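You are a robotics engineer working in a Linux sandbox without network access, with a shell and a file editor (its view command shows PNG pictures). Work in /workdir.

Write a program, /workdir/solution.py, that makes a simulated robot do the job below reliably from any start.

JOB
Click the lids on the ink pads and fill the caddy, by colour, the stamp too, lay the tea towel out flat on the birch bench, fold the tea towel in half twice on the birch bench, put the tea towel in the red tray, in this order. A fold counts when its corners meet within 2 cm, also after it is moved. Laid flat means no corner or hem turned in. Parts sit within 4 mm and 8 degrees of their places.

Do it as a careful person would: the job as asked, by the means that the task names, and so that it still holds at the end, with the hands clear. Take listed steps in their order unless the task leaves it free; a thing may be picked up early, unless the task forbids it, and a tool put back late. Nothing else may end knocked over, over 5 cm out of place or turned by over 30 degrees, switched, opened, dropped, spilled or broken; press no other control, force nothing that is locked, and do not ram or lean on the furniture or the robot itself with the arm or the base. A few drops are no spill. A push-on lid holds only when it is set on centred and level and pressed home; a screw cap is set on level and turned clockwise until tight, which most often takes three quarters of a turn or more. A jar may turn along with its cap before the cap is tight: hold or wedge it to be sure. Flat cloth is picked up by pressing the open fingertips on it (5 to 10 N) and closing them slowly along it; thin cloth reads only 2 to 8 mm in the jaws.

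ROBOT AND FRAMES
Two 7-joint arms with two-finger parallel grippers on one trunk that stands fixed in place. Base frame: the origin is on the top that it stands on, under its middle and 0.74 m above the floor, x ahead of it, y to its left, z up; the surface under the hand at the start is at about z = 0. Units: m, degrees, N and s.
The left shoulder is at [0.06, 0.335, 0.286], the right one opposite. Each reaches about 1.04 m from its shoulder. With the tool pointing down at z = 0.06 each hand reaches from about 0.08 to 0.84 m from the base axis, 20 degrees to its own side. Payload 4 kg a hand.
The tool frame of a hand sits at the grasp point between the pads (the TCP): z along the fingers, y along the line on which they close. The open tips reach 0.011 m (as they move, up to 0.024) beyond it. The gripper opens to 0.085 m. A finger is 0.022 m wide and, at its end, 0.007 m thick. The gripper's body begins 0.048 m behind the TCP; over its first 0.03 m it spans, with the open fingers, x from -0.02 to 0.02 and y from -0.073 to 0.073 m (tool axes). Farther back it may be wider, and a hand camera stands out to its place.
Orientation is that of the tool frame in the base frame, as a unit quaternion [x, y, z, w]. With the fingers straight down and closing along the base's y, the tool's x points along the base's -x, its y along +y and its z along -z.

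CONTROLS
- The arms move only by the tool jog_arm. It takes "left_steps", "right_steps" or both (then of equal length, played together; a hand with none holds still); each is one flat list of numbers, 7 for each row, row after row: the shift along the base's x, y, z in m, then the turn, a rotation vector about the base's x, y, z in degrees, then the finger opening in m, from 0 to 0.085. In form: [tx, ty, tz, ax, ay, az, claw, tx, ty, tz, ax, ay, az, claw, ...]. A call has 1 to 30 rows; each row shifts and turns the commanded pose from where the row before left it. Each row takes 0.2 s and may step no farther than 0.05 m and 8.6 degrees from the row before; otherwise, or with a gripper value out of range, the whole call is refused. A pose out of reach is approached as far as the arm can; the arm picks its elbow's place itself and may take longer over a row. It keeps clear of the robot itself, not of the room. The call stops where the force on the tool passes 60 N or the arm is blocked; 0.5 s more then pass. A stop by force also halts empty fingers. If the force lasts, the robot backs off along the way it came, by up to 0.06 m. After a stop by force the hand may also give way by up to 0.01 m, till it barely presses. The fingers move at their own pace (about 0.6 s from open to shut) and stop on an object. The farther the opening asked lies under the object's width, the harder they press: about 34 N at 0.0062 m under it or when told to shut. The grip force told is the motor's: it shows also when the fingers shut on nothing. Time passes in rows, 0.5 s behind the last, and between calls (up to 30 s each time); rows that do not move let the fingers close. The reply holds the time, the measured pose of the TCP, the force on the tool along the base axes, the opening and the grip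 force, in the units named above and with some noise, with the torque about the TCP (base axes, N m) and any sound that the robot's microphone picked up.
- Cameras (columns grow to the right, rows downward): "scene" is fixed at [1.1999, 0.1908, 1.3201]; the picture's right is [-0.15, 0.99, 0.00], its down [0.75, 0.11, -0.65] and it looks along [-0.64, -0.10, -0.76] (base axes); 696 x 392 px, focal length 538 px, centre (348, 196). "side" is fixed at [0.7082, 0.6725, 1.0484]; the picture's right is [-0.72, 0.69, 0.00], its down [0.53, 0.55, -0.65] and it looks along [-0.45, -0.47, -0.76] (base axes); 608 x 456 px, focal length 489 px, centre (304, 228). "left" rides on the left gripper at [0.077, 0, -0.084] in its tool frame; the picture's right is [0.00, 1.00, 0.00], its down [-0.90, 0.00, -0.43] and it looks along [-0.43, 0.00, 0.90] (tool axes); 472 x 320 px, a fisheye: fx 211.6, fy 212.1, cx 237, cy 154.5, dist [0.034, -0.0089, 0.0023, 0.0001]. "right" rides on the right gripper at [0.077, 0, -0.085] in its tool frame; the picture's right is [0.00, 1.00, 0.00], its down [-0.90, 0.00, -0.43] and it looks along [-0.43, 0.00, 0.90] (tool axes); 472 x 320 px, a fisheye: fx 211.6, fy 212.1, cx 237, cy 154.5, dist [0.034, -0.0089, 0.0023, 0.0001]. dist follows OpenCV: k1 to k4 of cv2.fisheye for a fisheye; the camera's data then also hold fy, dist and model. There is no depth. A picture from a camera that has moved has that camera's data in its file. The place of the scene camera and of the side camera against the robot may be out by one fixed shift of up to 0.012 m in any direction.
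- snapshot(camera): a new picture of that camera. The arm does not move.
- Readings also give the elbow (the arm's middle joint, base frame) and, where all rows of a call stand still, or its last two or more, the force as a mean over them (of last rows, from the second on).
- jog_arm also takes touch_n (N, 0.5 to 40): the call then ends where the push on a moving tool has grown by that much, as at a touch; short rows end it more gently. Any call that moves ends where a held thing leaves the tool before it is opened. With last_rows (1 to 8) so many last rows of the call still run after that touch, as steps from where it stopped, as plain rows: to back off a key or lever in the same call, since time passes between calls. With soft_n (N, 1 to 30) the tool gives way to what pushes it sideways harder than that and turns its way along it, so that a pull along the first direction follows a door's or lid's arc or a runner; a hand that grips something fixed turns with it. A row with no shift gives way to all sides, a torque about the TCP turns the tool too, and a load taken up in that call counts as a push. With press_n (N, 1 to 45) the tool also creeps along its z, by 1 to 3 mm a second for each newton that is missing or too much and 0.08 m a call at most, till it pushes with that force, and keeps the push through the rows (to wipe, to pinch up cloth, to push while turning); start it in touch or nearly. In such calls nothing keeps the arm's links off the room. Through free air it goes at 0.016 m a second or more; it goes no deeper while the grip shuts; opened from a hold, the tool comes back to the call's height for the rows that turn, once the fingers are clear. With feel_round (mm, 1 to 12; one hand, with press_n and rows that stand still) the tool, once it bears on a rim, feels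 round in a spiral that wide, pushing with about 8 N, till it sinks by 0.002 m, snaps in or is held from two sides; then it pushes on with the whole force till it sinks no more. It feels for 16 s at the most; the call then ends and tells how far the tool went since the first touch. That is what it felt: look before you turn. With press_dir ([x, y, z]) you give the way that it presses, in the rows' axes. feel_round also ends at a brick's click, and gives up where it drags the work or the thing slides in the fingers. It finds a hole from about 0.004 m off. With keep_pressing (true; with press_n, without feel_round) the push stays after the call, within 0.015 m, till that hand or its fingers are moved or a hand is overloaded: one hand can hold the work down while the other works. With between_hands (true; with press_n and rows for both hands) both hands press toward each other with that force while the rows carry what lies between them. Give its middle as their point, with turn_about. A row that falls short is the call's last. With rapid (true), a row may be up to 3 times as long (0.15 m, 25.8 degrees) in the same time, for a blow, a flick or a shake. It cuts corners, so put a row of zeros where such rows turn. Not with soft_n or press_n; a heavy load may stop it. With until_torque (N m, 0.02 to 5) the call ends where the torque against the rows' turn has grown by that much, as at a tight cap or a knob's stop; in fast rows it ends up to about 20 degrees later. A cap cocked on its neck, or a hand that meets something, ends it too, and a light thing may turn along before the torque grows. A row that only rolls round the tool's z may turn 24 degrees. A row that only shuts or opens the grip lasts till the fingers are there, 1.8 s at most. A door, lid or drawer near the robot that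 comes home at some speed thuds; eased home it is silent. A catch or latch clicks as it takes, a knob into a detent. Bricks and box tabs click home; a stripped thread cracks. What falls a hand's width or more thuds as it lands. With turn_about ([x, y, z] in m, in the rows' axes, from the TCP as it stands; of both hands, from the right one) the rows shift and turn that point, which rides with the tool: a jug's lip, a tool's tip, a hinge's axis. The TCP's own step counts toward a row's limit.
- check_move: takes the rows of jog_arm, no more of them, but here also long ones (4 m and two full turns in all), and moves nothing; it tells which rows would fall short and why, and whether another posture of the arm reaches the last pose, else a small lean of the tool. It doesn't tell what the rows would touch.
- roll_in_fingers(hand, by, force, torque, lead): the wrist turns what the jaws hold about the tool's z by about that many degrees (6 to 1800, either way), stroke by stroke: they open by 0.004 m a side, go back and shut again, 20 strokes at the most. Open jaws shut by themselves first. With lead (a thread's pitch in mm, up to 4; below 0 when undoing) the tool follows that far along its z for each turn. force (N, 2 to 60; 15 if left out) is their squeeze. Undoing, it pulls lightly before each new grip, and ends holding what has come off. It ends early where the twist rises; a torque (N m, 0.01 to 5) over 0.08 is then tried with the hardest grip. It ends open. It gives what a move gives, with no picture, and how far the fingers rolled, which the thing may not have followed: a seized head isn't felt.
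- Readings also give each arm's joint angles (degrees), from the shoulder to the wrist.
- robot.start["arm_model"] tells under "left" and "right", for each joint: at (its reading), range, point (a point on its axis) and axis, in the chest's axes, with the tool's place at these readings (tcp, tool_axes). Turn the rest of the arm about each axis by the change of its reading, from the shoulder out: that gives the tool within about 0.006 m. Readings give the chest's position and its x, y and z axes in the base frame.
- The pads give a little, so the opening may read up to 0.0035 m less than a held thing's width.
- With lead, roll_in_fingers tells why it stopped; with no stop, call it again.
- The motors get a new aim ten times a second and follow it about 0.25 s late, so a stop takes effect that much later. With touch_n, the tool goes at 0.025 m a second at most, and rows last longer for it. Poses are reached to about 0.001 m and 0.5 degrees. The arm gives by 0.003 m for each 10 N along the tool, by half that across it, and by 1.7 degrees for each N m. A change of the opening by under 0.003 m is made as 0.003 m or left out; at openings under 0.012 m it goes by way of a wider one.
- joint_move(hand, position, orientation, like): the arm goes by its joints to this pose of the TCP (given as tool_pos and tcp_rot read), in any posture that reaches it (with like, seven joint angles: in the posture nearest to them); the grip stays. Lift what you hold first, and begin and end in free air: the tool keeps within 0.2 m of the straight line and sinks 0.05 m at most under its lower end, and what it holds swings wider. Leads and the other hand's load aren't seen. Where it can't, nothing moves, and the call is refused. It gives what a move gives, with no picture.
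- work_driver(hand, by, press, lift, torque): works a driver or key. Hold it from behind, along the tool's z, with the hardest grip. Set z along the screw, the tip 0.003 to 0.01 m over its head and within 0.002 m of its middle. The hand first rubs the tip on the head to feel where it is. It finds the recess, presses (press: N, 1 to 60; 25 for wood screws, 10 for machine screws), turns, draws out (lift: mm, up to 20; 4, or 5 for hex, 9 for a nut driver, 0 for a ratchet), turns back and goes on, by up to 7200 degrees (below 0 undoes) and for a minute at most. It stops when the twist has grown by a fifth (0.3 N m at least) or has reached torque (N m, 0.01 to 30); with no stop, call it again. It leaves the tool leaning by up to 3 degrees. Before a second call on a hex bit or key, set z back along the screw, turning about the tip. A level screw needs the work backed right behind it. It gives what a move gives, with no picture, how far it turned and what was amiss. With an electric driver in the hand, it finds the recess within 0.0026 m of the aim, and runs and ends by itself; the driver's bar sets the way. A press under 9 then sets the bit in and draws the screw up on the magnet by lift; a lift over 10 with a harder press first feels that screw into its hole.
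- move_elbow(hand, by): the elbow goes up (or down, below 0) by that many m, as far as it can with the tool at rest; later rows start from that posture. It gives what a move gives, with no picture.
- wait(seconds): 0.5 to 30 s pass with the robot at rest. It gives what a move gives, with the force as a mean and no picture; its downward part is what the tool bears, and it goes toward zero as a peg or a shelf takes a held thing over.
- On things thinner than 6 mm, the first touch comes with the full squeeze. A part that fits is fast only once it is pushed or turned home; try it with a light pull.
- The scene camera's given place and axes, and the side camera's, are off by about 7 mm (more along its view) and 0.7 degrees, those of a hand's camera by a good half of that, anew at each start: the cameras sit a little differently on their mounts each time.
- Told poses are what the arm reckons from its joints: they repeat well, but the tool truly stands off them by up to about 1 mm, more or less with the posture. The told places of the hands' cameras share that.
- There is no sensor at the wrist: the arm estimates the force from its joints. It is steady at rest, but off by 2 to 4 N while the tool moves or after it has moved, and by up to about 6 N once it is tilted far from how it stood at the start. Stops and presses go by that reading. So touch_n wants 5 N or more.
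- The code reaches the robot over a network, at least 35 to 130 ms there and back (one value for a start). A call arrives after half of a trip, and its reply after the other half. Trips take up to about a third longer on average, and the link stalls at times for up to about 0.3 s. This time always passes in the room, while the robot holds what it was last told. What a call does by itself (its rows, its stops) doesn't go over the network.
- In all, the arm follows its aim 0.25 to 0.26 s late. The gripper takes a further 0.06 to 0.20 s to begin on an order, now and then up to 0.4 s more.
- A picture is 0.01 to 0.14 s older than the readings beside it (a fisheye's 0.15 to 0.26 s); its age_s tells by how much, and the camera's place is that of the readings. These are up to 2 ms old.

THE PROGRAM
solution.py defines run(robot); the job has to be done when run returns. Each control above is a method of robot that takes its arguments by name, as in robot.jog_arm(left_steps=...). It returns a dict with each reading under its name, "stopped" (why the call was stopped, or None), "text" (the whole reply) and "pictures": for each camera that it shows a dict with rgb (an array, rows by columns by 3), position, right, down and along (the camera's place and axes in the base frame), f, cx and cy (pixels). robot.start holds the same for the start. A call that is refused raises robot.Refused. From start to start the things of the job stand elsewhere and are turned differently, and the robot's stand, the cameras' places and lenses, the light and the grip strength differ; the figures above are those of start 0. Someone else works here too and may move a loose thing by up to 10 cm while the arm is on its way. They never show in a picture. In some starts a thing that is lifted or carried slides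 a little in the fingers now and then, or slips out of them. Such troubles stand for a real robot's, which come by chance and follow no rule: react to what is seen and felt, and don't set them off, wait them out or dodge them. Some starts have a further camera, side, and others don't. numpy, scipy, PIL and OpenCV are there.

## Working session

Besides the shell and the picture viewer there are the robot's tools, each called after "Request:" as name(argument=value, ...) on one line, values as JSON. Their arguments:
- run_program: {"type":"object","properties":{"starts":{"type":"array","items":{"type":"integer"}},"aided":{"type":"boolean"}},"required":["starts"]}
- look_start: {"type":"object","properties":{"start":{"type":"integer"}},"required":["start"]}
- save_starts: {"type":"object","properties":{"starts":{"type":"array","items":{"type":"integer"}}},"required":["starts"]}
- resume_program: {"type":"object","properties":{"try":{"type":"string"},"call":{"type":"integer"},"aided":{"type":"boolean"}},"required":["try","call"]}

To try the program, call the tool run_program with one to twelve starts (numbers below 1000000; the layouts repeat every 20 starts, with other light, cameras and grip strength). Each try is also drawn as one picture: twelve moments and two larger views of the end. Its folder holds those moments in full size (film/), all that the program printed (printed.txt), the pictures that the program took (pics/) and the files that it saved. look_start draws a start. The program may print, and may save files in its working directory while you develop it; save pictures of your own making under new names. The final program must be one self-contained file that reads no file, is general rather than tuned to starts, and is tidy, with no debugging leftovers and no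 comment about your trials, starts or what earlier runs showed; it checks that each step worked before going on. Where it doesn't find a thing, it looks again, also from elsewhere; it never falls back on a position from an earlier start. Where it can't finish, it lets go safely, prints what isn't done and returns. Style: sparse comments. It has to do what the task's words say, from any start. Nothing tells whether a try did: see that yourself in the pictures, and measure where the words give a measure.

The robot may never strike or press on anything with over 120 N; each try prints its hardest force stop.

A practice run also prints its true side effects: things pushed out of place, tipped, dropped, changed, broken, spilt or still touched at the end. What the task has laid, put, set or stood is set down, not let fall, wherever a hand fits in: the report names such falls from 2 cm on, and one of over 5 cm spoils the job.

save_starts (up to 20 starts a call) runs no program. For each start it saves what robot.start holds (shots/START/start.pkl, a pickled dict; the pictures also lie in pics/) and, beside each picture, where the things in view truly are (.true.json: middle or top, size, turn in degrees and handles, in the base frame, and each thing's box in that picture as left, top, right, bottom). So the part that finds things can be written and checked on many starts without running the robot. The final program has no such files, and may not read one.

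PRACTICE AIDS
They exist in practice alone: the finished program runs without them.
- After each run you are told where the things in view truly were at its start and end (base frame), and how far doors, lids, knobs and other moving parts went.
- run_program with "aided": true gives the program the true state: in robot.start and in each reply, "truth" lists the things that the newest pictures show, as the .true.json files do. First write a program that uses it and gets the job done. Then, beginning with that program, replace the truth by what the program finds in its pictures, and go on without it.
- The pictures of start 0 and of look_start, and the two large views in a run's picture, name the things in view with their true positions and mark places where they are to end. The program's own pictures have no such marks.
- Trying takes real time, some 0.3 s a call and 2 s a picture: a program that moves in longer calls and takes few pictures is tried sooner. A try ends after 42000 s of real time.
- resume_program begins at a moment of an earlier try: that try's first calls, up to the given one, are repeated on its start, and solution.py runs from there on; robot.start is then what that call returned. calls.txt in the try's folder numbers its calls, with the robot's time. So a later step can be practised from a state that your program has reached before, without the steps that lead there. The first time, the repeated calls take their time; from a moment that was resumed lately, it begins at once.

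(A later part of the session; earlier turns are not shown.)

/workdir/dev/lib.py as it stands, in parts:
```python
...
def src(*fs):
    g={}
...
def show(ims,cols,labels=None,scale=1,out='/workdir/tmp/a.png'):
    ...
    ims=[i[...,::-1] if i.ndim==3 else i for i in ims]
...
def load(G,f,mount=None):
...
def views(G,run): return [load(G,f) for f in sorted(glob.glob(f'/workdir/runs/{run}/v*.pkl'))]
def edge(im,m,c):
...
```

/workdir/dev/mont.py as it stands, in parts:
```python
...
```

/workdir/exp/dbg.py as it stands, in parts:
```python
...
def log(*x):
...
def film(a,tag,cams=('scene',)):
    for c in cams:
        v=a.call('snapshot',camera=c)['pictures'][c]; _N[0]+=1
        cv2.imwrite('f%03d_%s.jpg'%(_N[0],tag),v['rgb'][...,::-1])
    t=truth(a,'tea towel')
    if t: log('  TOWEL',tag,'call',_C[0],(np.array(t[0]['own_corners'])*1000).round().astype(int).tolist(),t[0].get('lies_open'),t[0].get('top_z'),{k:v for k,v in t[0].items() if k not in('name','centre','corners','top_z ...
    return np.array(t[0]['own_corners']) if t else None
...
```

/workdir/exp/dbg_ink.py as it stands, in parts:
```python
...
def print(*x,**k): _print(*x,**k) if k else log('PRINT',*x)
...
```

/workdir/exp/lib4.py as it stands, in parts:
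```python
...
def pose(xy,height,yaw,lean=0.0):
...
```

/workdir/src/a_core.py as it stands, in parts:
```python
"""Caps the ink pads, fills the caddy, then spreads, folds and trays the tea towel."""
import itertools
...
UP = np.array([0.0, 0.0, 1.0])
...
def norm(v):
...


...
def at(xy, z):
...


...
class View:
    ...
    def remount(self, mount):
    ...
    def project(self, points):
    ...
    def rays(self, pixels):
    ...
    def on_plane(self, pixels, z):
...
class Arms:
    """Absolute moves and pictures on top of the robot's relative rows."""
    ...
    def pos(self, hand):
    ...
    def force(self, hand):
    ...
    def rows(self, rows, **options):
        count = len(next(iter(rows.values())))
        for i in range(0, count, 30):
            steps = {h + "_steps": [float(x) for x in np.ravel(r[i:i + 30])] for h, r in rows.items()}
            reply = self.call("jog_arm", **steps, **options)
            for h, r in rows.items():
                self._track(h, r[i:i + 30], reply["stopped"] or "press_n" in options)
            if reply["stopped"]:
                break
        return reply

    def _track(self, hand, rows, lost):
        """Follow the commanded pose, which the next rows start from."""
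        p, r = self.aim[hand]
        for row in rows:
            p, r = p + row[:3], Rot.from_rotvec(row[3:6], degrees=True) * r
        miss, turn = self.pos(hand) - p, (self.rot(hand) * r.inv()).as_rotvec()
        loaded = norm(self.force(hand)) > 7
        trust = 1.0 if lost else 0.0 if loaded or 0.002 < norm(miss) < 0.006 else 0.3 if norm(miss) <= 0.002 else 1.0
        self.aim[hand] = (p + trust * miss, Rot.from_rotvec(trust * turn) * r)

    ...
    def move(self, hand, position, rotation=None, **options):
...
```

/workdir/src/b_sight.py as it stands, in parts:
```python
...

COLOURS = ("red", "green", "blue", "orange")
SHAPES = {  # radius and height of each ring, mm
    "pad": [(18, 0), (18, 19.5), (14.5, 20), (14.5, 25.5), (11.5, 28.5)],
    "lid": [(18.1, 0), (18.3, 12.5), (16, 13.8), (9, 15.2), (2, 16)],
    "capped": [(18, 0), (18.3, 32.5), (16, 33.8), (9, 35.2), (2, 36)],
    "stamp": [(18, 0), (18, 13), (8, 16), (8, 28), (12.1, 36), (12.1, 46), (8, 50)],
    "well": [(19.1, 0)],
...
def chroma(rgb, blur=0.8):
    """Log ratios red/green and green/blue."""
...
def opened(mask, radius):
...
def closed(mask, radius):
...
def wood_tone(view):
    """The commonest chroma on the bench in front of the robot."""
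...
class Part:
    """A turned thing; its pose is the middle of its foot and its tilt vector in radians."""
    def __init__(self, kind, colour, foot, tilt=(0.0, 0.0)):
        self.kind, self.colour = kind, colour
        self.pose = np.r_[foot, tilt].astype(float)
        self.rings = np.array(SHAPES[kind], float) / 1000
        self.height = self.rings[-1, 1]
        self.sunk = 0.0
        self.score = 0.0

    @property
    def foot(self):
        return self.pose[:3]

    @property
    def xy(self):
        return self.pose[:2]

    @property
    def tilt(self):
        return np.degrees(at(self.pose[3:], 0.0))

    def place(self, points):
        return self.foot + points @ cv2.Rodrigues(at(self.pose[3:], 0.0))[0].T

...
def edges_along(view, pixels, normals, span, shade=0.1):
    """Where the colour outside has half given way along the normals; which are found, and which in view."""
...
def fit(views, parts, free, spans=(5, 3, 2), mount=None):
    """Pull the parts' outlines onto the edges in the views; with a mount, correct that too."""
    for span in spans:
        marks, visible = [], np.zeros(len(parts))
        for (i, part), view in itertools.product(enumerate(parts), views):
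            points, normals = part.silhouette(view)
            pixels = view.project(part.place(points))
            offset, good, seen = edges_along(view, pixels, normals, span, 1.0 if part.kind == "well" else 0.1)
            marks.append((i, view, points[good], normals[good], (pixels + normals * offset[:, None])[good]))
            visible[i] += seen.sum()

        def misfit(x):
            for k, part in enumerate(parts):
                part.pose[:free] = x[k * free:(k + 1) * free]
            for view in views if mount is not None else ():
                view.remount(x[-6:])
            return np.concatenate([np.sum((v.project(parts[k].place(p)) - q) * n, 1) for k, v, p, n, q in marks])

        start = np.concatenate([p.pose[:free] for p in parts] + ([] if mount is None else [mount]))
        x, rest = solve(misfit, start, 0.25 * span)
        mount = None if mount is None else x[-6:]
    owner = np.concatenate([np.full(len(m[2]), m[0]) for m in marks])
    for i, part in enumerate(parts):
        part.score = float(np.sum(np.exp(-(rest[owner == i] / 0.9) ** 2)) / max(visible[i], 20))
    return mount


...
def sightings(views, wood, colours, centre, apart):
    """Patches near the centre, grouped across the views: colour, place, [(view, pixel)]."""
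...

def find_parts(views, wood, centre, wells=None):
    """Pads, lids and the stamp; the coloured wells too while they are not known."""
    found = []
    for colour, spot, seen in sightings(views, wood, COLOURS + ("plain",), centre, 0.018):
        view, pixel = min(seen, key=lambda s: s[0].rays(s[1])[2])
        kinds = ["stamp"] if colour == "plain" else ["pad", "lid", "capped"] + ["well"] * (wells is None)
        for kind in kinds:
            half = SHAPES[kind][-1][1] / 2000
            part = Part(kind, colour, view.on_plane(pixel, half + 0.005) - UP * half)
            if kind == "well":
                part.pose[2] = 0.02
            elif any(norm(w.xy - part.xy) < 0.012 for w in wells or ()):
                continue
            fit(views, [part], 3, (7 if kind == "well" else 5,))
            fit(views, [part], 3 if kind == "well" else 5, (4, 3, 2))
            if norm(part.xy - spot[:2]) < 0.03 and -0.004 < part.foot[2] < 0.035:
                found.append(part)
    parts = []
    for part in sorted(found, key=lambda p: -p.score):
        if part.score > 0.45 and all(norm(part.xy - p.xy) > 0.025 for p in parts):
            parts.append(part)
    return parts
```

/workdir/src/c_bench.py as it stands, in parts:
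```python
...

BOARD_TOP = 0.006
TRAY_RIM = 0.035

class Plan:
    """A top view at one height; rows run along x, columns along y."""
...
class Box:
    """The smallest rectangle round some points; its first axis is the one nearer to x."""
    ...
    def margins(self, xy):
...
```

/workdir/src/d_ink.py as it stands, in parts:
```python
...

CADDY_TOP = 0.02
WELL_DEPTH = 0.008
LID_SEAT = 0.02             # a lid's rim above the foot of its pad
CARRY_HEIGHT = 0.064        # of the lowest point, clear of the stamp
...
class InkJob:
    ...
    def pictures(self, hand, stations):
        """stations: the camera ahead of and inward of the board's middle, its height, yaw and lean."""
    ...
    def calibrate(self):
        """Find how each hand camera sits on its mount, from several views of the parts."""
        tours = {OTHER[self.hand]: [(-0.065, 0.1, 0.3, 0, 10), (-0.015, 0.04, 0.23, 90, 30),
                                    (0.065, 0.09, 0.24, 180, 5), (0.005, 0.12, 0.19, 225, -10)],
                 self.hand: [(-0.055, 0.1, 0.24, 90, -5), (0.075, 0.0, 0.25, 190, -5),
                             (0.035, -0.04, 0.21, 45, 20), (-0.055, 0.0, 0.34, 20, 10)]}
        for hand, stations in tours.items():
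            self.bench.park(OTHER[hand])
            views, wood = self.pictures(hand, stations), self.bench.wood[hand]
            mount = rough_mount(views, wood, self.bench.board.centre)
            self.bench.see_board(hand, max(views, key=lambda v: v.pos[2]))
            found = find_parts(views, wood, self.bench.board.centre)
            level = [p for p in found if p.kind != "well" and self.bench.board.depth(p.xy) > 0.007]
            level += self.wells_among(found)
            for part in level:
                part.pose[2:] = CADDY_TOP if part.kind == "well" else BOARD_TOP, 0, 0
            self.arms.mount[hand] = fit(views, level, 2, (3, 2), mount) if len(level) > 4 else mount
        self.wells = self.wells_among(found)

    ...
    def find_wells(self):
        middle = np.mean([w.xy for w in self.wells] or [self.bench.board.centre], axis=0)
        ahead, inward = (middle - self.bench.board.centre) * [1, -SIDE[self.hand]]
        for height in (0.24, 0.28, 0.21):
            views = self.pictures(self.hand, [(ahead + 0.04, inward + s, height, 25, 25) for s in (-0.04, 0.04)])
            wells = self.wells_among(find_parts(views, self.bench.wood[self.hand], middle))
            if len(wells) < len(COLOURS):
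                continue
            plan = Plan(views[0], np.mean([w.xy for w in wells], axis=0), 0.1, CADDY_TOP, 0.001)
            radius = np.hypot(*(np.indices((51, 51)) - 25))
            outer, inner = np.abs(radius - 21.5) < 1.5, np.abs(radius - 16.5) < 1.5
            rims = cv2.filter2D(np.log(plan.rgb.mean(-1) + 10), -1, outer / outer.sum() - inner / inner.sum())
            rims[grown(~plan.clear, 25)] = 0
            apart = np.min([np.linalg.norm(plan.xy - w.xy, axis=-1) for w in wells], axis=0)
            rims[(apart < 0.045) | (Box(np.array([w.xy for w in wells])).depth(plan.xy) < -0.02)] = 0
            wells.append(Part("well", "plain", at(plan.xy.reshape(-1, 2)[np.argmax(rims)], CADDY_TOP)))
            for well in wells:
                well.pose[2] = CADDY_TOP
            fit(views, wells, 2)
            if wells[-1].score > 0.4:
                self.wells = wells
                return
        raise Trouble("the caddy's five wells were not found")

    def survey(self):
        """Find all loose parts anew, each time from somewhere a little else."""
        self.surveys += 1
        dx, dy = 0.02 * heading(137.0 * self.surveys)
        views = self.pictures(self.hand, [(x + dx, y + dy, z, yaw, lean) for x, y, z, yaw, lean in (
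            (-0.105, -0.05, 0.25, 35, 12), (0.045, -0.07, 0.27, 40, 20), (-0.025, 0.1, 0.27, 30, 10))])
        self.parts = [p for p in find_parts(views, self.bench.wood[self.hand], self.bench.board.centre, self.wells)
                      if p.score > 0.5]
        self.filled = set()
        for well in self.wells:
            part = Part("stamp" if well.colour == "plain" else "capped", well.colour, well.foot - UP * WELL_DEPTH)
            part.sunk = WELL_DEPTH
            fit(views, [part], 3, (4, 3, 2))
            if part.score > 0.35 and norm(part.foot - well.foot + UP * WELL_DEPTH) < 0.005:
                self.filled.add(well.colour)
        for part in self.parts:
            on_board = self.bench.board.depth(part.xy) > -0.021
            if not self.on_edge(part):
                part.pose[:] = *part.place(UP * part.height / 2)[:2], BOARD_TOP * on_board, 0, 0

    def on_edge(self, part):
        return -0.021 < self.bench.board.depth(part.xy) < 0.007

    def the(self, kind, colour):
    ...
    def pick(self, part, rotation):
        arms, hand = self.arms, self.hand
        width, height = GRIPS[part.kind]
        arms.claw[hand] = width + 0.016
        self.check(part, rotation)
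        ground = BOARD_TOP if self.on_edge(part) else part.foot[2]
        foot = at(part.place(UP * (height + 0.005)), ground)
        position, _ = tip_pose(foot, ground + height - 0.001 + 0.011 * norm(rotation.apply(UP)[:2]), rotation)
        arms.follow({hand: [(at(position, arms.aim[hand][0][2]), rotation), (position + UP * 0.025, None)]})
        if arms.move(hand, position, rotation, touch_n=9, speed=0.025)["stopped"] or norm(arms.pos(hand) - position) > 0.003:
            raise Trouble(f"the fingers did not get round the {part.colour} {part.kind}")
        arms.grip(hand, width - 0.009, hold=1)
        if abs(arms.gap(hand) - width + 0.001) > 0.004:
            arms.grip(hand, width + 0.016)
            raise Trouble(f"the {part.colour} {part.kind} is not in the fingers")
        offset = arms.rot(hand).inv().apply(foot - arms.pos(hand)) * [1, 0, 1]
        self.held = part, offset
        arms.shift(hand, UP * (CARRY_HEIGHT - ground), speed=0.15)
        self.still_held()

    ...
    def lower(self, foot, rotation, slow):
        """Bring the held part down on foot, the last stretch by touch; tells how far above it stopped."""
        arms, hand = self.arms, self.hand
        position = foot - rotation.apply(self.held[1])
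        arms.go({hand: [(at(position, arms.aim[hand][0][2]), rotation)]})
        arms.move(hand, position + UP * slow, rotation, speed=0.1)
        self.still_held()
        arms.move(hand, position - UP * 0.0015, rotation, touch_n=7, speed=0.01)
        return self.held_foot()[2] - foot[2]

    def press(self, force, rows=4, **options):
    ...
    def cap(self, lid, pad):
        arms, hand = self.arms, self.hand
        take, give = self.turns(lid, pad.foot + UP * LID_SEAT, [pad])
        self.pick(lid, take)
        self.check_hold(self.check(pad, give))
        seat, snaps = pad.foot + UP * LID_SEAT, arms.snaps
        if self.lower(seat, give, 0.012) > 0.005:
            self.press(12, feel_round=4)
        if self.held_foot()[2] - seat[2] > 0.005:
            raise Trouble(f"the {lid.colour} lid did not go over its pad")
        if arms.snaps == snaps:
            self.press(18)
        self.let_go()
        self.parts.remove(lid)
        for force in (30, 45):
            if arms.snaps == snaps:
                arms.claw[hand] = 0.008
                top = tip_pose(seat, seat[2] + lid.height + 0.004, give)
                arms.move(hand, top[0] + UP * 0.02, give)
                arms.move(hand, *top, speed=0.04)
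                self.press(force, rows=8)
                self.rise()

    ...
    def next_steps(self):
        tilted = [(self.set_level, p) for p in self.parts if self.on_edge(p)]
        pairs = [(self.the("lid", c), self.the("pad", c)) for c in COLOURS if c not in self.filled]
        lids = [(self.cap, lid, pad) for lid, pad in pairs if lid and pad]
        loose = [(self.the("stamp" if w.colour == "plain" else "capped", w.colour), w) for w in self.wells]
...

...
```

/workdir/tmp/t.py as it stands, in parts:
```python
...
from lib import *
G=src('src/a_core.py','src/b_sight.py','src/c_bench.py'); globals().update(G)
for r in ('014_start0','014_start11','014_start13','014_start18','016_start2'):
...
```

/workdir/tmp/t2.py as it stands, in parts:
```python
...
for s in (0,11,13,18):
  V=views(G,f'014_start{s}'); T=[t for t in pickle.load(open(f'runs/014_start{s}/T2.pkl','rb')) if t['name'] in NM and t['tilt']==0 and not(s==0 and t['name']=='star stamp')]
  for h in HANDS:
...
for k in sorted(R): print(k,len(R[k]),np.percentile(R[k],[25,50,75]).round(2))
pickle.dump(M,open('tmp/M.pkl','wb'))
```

```bash
cd /workdir && cut -c1-250 runs/017_start2/log.txt | head -90
```

```text
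mount {'left': [-0.0019, -0.0042, -0.0075, 0.0085, 0.0006, 0.0048], 'right': [-0.0014, 0.0027, 0.0057, -0.0016, -0.0006, 0.0072]} board [ 0.418 -0.315] [0.106 0.109] edge 0.556 tray (array([0.3702, 0.3597]), array([0.1384, 0.1132])) {'left': array([0
wells [('g', [230.8, -381.4], 0.69), ('b', [284.0, -282.1], 0.81), ('o', [230.3, -249.3], 0.7), ('r', [284.3, -348.0], 0.89), ('p', [230.4, -315.3], 0.76)]
SURVEY 31 49.5 o.lid*:0.84 b.lid:0.83 o.pad*:0.83 g.lid:0.82 r.pad:0.79 b.pad:0.75 r.lid:0.73 p.stamp:0.70 g.lid*:0.67 set() 0.25/17 0.15/9 0.18/159 0.15/8 0.34/5
 check orange lid 0.88 [('lid', [-0.4, -0.9], [0.006, 0.022], 0)]
  lower [0.5 0.1 0.1] [-0.4 -0.7  1.1] 0.0365
 check orange pad 0.83 [('pad', [-0.2, 5.3], [-0.001, 0.037], 14)]
  lower [-0.1 -0.3  6.1] [-0.7  1.1  0. ] 0.036
 check green lid 0.76 [('pad', [-0.4, 1.1], [0.006, 0.035], 0)]
  lower [-0.3  0.   0.1] [0.6 0.3 0.5] 0.0355
SURVEY 70 102.3 b.pad:0.87 b.lid:0.87 r.pad:0.85 o.pad:0.82 g.lid:0.82 r.lid:0.80 o.lid:0.78 g.pad:0.77 p.stamp:0.74 set() 0.28/4 0.17/98 0.00/0 0.11/14 0.52/6
 check red lid 0.72 [('lid', [0.8, -0.7], [0.006, 0.022], 0)]
 check red pad 0.92 [('pad', [0.4, -0.1], [0.006, 0.035], 0)]
  hold 0.82 [ 0.6 -0.1] [('lid', [0.8, -0.7], [0.064, 0.08], 0)]
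  lower [0.4 0.  1.3] [-1.   0.   0.3] 0.036
  press 18 [ 0.3528 -0.3873  0.0263] [-1.8  1.2 18. ]
   !! 88 126.2 jog_arm ['heard: snap']
  press 30 [ 0.3525 -0.3867  0.0656] [-3.1 -0.9 30.1]
 check green lid 0.71 [('lid', [0.5, 0.2], [0.006, 0.022], 0)]
 check green pad 0.48 [('pad', [0.3, 0.5], [0.006, 0.035], 0)]
  hold 0.79 [ 0.4 -0.5] [('lid', [0.8, -1.0], [0.063, 0.08], 0)]
  lower [ 0.1 -0.6  1.5] [ 0.1 -0.2  2.4] 0.0365
   !! 101 141.0 jog_arm ['heard: snap']
  press 18 [ 0.4185 -0.3209  0.0257] [-2.2 -1.  15.5]
 check blue lid 0.71 [('lid', [-0.3, -0.2], [0.006, 0.022], 0)]
 check blue pad 0.76 [('pad', [0.4, -0.6], [0.006, 0.035], 0)]
  hold 0.82 [0. 0.] [('lid', [-0.4, -0.3], [0.064, 0.08], 0)]
  lower [-0.1 -0.2  1.1] [-0.6  0.5  0.7] 0.0365
   !! 116 158.0 jog_arm ['heard: snap']
  press 18 [ 0.3994 -0.2584  0.0255] [-4.1 -1.8 18.5]
 check orange lid 0.80 [('lid', [0.1, -0.2], [0.006, 0.022], 0)]
 check orange pad 0.90 [('pad', [-0.6, -0.5], [0.006, 0.035], 0)]
  hold 0.52 [-1.1 -0.1] [('lid', [-0.3, -0.5], [0.064, 0.08], 0)]
  lower [ 0.4 -0.1  1.1] [-0.8  0.5  1.1] 0.0365
   !! 131 176.3 jog_arm ['heard: snap']
  press 18 [ 0.3454 -0.2302  0.0254] [-2.3 -1.8 17.5]
SURVEY 140 185.6 r.capped:0.83 o.capped:0.73 g.capped:0.72 p.stamp:0.71 b.capped:0.68 set() 0.31/7 0.22/8 0.00/0 0.14/8 0.39/7
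 check green capped 0.94 [('pad', [0.4, -0.0], [0.006, 0.035], 0), ('lid', [0.4, -0.0], [0.026, 0.042], 0)]
 check green well 0.95 []
  hold 0.42 [0.8 1.5] [('pad', [0.4, -0.8], [0.064, 0.093], 1)]
  lower [-0.2  0.2 -0.2] [-0.4  0.1  3.3] 0.036
 check blue capped 0.92 [('pad', [0.4, -0.7], [0.006, 0.035], 0), ('lid', [0.4, -0.7], [0.026, 0.042], 0)]
 check blue well 0.98 []
  hold 0.63 [-0.1 -0.4] [('pad', [0.9, -0.7], [0.063, 0.092], 0)]
  lower [-0.3 -0.3  0.1] [-0.7 -0.6  0.8] 0.036
 check orange capped 0.67 [('pad', [0.0, -0.1], [0.006, 0.035], 0), ('lid', [0.0, -0.1], [0.026, 0.042], 0)]
 check orange well 0.96 []
  hold 0.41 [0.5 1. ] [('pad', [14.1, 1.6], [0.012, 0.041], 0)]
  lower [ 0.5 -0.1 -0.1] [ 0.5 -0.1  2.5] 0.0365
 check red capped 0.89 [('pad', [0.8, -0.1], [0.006, 0.035], 0), ('lid', [0.8, -0.1], [0.026, 0.042], 0)]
 check red well 0.97 []
  hold 0.96 [ 0.2 -0.1] [('pad', [0.4, -1.0], [0.064, 0.092], 0)]
  lower [ 0.6  0.2 -0. ] [-0.5  0.   0.9] 0.0355
 check plain stamp 0.90 [('amp', [-0.5, 0.9], [0.006, 0.056], 0)]
 check plain well 0.95 []
  hold 0.54 [-1.2  2.1] [('pad', [7.1, -4.3], [0.012, 0.041], 0)]
  lower [ 0.2 -0.4 -0. ] [ 0.1  1.  -2.4] 0.0237
SURVEY 213 285.8  {'green', 'plain', 'red', 'blue'} 0.78/1 0.84/1 0.30/80 0.76/2 0.46/2
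SURVEY 219 292.0  {'green', 'red', 'blue'} 0.85/2 0.92/2 0.00/0 0.84/2 0.58/15
SURVEY 225 298.2  {'green', 'plain', 'red', 'blue'} 0.75/1 0.72/2 0.39/59 0.78/2 0.49/2
SURVEY 231 304.4  {'green', 'plain', 'red', 'blue'} 0.89/2 0.93/1 0.00/0 0.89/2 0.56/2
SURVEY 237 310.6 g.lid:0.50 {'green', 'plain', 'red', 'blue'} 0.85/1 0.86/2 0.00/0 0.82/2 0.54/2
SURVEY 243 316.9  {'green', 'plain', 'red', 'blue'} 0.87/3 0.94/1 0.37/40 0.83/2 0.54/2
SURVEY 249 323.1  {'green', 'plain', 'red', 'blue'} 0.82/1 0.88/2 0.00/0 0.85/2 0.57/2
SURVEY 255 329.3  {'green', 'plain', 'red', 'blue'} 0.83/2 0.82/3 0.19/16 0.80/3 0.52/2
SURVEY 261 335.5  {'green', 'plain', 'red', 'blue'} 0.82/1 0.91/1 0.25/95 0.77/2 0.52/2
SURVEY 267 341.7  {'green', 'red', 'blue'} 0.86/1 0.95/2 0.00/0 0.87/2 0.59/9
SURVEY 273 347.9  {'green', 'plain', 'red', 'blue'} 0.85/1 0.91/2 0.44/42 0.77/2 0.48/1
SURVEY 279 354.1  {'green', 'plain', 'red', 'blue'} 0.84/1 0.90/1 0.00/0 0.85/2 0.59/2
SURVEY 285 360.3  {'green', 'plain', 'red', 'blue'} 0.87/2 0.86/2 0.00/0 0.85/2 0.49/1
```

```bash
cd /workdir && python3 - <<'E'
s=open('src/b_sight.py').read()
a=s.index('def find_parts')
s=s[:a]+'''def resting_poses(board, xy):
    """The foot heights and tilts that a part can have there: on the board, beside it or on its edge."""
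    depth, across = board.depth(xy), board.axes[np.argmin(board.margins(xy))]
    outward = across * np.sign((xy - board.centre) @ across)
    leaning = (0.005, np.radians(16.0) * np.cross(UP, at(outward, 0.0))[:2])
    return [(BOARD_TOP, (0, 0))] * (depth > -0.008) + [(0.0, (0, 0))] * (depth < -0.012) + [leaning] * (-0.026 < depth < 0.008)


def find_parts(views, wood, board, wells=None):
    """Pads, lids and the stamp, and the wells that are empty."""
    found = []
    for well in wells or ():
        empty = Part("well", well.colour, well.foot)
        full = Part("stamp" if well.colour == "plain" else "capped", well.colour, well.foot - UP * WELL_DEPTH)
        full.sunk = WELL_DEPTH
        fit(views, [empty, full], 0, (3,))
        found.append(max(empty, full, key=lambda p: p.score))
        found[-1].score += 0.15
    for colour, spot, seen in sightings(views, wood, COLOURS + ("plain",), board.centre, 0.018):
        view, pixel = min(seen, key=lambda s: s[0].rays(s[1])[2])
        for kind in ["stamp"] if colour == "plain" else ["pad", "lid", "capped"] + ["well"] * (wells is None):
            half = SHAPES[kind][-1][1] / 2000
            poses = [(CADDY_TOP, (0, 0))] if kind == "well" else resting_poses(board, view.on_plane(pixel, half + 0.005)[:2])
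            for (z, tilt), free in [(p, 2) for p in poses] + [(poses[0], 5)] * (kind != "well"):
                part = Part(kind, colour, np.zeros(3), tilt)
                part.pose[:3] = at(view.on_plane(pixel, z + half) - part.middle, z)
                fit(views, [part], 2, (5,))
                fit(views, [part], free, (4, 3, 2)[free == 2:])
                part.score -= 0.2 * (free == 5)
                if norm(part.xy - spot[:2]) < 0.03 and -0.004 < part.foot[2] < 0.035:
                    found.append(part)
    parts = []
    for part in sorted(found, key=lambda p: -p.score):
        if part.score > 0.42 and all(norm(part.middle[:2] - p.middle[:2]) > 0.025 for p in parts):
            parts.append(part)
    return parts
'''
s=s.replace('''    def place(self, points):''','''    @property
    def middle(self):
        return self.place(UP * self.height / 2)

    def place(self, points):''')
s=s.replace('''            return np.concatenate([np.sum((v.project(parts[k].place(p)) - q) * n, 1) for k, v, p, n, q in marks])
''','''            gaps = [np.sum((v.project(parts[k].place(p)) - q) * n, 1) for k, v, p, n, q in marks]
            return np.concatenate(gaps + [(p.pose - q) * [200, 200, 200, 4, 4] for p, q in zip(parts, poses)])
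''')
s=s.replace('''        marks, visible = [], np.zeros(len(parts))
''','''        marks, visible, poses = [], np.zeros(len(parts)), [p.pose.copy() for p in parts]
''')
s=s.replace("rest[owner == i]","rest[:len(owner)][owner == i]")
s=s.replace('''COLOURS = ("red", "green", "blue", "orange")
''','''COLOURS = ("red", "green", "blue", "orange")
BOARD_TOP = 0.006
CADDY_TOP = 0.02
WELL_DEPTH = 0.008
''')
s=s.replace("depth, across = board.depth(xy),","depth, across = float(board.depth(xy)),")
open('src/b_sight.py','w').write(s)
s=open('src/c_bench.py').read().replace("BOARD_TOP = 0.006\n",""); open('src/c_bench.py','w').write(s)
s=open('src/d_ink.py').read().replace("CADDY_TOP = 0.02\nWELL_DEPTH = 0.008\n",""); open('src/d_ink.py','w').write(s)
E
cat > dev/surv.py <<'E'
import sys,time,re; sys.path.insert(0,'dev')
from lib import *
G=src('src/a_core.py','src/b_sight.py','src/c_bench.py'); globals().update(G)
run=sys.argv[1]; L=open(f'runs/{run}/log.txt').read(); dy=float(re.search(r'board \[ *\S+ +(\S+?) *\]',L)[1])+0.315; dy=round(dy/0.05)*0.05
wood=wood_tone(load(G,f'runs/{run}/v0003.pkl')); board=Box(np.array([[0.312,-0.425+dy],[0.525,-0.425+dy],[0.525,-0.205+dy],[0.312,-0.205+dy]]))
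col={c[0]:c for c in COLOURS+('plain',)}
wells=[Part('well',col[c],at(np.array(xy)/1000,0.02)) for c,xy,_ in eval(re.search(r'wells (.*)',L)[1])]
f0=G['fit']
def f(v,p,free,*a):
    r=f0(v,p,free,*a)
    if free==0: print('%s %.2f/%.2f'%(p[0].colour[0],p[0].score,p[1].score),end=' ')
    return r
G['fit']=f
for n in [int(x) for x in sys.argv[2:]] or [int(x) for x in re.findall(r'SURVEY (\d+)',L)][:7]:
    V=[load(G,f) for f in sorted(glob.glob(f'runs/{run}/v*.pkl')) if int(f[-8:-4])<=n and int(f[-8:-4])>n-8][-3:]; t=time.time()
    P=find_parts(V,wood,board,wells); print('\n',n,'%.1fs'%(time.time()-t),' '.join('%s.%s%s:%.2f'%(p.colour[0],p.kind,'*'*int(norm(p.tilt)>0)+'_'*(p.sunk>0),p.score) for p in P))
show([v.rgb for v in V],3)
E
python3 dev/surv.py 017_start2
```

```text
Traceback (most recent call last):
  File "/workdir/dev/surv.py", line 16, in <module>
    P=find_parts(V,wood,board,wells); print('\n',n,'%.1fs'%(time.time()-t),' '.join('%s.%s%s:%.2f'%(p.colour[0],p.kind,'*'*int(norm(p.tilt)>0)+'_'*(p.sunk>0),p.score) for p in P))
  File "src", line 515, in find_parts
  File "/workdir/dev/surv.py", line 10, in f
    r=f0(v,p,free,*a)
  File "src", line 447, in fit
  File "src", line 421, in solve
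ValueError: operands could not be broadcast together with shapes (0,) (137,) 
```

```bash
cd /workdir && sed -i 's/fit(views, \[empty, full\], 0, (3,))/fit(views, [empty, full], 2, (3,))/' src/b_sight.py && sed -i 's/if free==0/if len(p)==2/' dev/surv.py && python3 dev/surv.py 017_start2
```

```text
g 0.67/0.15 b 0.71/0.10 o 0.78/0.14 r 0.66/0.11 p 0.76/0.20 
 31 1.2s o.well:0.93 p.well:0.91 b.well:0.86 o.lid:0.82 g.well:0.82 r.well:0.81 b.lid:0.77 r.pad:0.76 r.lid:0.72 p.stamp:0.70 g.lid:0.69 b.pad:0.66 o.pad*:0.64 g.pad:0.56
g 0.71/0.24 b 0.75/0.12 o 0.00/0.00 r 0.69/0.10 p 0.75/0.25 
 70 1.0s b.well:0.90 p.well:0.90 b.lid:0.87 g.well:0.86 r.well:0.84 r.lid:0.79 b.pad:0.78 r.pad:0.76 o.lid:0.75 g.lid:0.71 p.stamp:0.70 o.pad:0.68 g.pad:0.67
g 0.74/0.06 b 0.73/0.19 o 0.78/0.00 r 0.64/0.14 p 0.75/0.26 
 140 0.7s o.well:0.93 p.well:0.90 g.well:0.89 b.well:0.88 r.capped:0.82 r.well:0.79 p.stamp:0.70 g.capped:0.70 o.capped:0.67 b.capped:0.65
g 0.32/0.72 b 0.34/0.83 o 0.54/0.29 r 0.29/0.65 p 0.42/0.28 
 213 0.4s b.capped_:0.98 g.capped_:0.87 r.capped_:0.80 o.well:0.69 p.well:0.57
g 0.35/0.75 b 0.41/0.92 o 0.00/0.00 r 0.29/0.66 p 0.47/0.49 
 219 0.4s b.capped_:1.07 g.capped_:0.90 r.capped_:0.81 p.stamp_:0.64
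g 0.31/0.75 b 0.42/0.58 o 0.50/0.36 r 0.29/0.75 p 0.40/0.37 
 225 0.4s r.capped_:0.90 g.capped_:0.90 b.capped_:0.73 o.well:0.65 p.well:0.55
g 0.29/0.74 b 0.42/0.93 o 0.61/0.00 r 0.31/0.66 p 0.53/0.38 
 231 0.4s b.capped_:1.08 g.capped_:0.89 r.capped_:0.81 o.well:0.76 p.well:0.68
```

View /workdir/tmp/a.png

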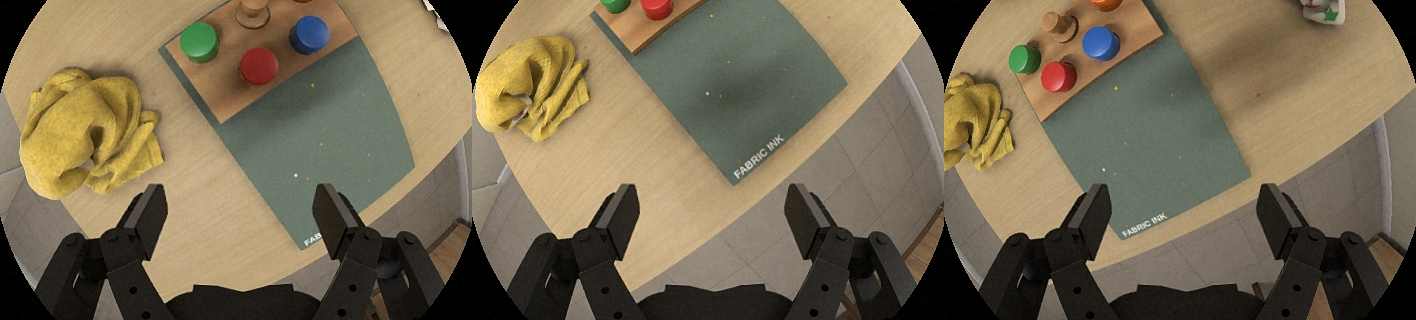

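```bash
cd /workdir && python3 - <<'E'
s=open('src/d_ink.py').read()
a=s.index("        views = self.pictures(self.hand, [(x + dx"); b=s.index("    def on_edge")
s=s[:a]+'''        views = self.pictures(self.hand, [(x + dx, y + dy, z, yaw, lean) for x, y, z, yaw, lean in (
            (-0.12, 0.0, 0.27, 25, 20), (-0.03, 0.09, 0.28, 80, 5), (0.08, -0.04, 0.28, 80, 15), (-0.02, -0.09, 0.26, 30, 0))])
        found = find_parts(views, self.bench.wood[self.hand], self.bench.board, self.wells)
        self.parts = [p for p in found if p.kind != "well" and not p.sunk]
        self.filled |= {p.colour for p in found if p.sunk}
        self.filled -= {p.colour for p in self.parts if p.kind != "lid" and p.score > 0.55}

'''+s[b:]
s=s.replace("find_parts(views, wood, self.bench.board.centre)","find_parts(views, wood, self.bench.board)").replace("self.bench.wood[self.hand], middle))","self.bench.wood[self.hand], self.bench.board))")
s=s.replace("""        tilted = [(self.set_level, p) for p in self.parts if self.on_edge(p)]
""","""        tilted = [(self.set_level, p) for p in self.parts if p is self.the(p.kind, p.colour)
                  and p.colour not in self.filled and (self.on_edge(p) or norm(p.tilt) > 8)]
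""")
s=s.replace("arms.move(hand, position + UP * slow, rotation, speed=0.1)","arms.move(hand, position + UP * slow, rotation, speed=0.1, settle=1)")
s=s.replace("(position + UP * 0.025, None)]})","(position + UP * 0.025, None)]}, settle=1)")
s=s.replace("""            self.press(18)
""","""            self.press(20)
""")
open('src/d_ink.py','w').write(s)
s=open('src/b_sight.py').read()
s=s.replace('''edges_along(view, pixels, normals, span, 1.0 if part.kind == "well" else 0.1)''','''edges_along(view, pixels, normals, span, shade)''')
s=s.replace('''            offset, good, seen =''','''            shade = 1.0 if part.kind == "well" else 0.4 if part.sunk else 0.1
            offset, good, seen =''')
open('src/b_sight.py','w').write(s)
s=open('src/a_core.py').read()
a=s.index("        loaded = norm(self.force(hand)) > 7"); b=s.index("        self.aim[hand] = (p + trust")
s=s[:a]+'''        resting = norm(rows[-1][:3]) < 0.006 and norm(rows[-1][3:6]) < 1.5
        trust = float(lost or norm(self.force(hand)) < 7 and (resting or norm(miss) > 0.005))
'''+s[b:]
s=s.replace('reply["stopped"] or "press_n" in options)','bool(reply["stopped"]) or "press_n" in options)')
open('src/a_core.py','w').write(s)
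E
cat >> exp/dbg.py <<'E'
_track=Arms._track
def _tr(self,hand,rows,lost):
    p=self.aim[hand][0]+np.sum(np.array(rows)[:,:3],0); _track(self,hand,rows,lost); m=self.pos(hand)-p
    if not lost and norm(m)>0.004: log('   miss',_C[0],hand,np.round(m*1000).tolist(),self.force(hand))
Arms._track=_tr
E
sed -n 44,58p runs/017_start2/calls.txt | cut -c1-100
```

```text
44 69.3 s snapshot
45 70.6 s jog_arm
46 72.2 s jog_arm
47 74.0 s jog_arm
48 75.0 s jog_arm
49 77.4 s jog_arm
50 78.6 s jog_arm
51 80.5 s jog_arm
52 81.5 s jog_arm
53 82.5 s jog_arm
54 84.4 s jog_arm
55 84.5 s snapshot
56 85.5 s jog_arm
57 87.2 s jog_arm
58 89.0 s jog_arm
```

```bash
cd /workdir && cat > tmp/t.py <<'E'
import sys,time; sys.path.insert(0,'dev')
from lib import *
G=src('src/a_core.py','src/b_sight.py','src/c_bench.py'); globals().update(G)
M=pickle.load(open('tmp/M.pkl','rb'))
def cloth(plan,wood):
    a,b=np.moveaxis(chroma(plan.rgb,1.2)-wood,-1,0)
    return ndimage.binary_fill_holes(opened(closed(((b+a/2<-0.09)|(np.abs(a)>0.17))&plan.clear,2),1))
ims=[]
for s in (0,11,13,18):
  V=views(G,f'014_start{s}')
  for v in V[:2]:
    v.remount(M[s,v.hand]); t=[t for t in v.d['truth'] if t['name']=='tea towel'][0]
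    p=Plan(v,t['centre'][:2],(0.17,0.115),0,0.001); im=edge(p.rgb,cloth(p,wood_tone(v)),(0,255,255))
    for i,c in enumerate(t['own_corners']): q=np.int32((c[:2]-p.origin)*1000)[::-1]; cv2.circle(im,tuple(q),3,(255,0,255),-1); cv2.putText(im,str(i),tuple(q),0,0.5,(255,0,255))
    ims.append(im)
show(ims,8)
E
python3 tmp/t.py
```

```text
(no output)
```

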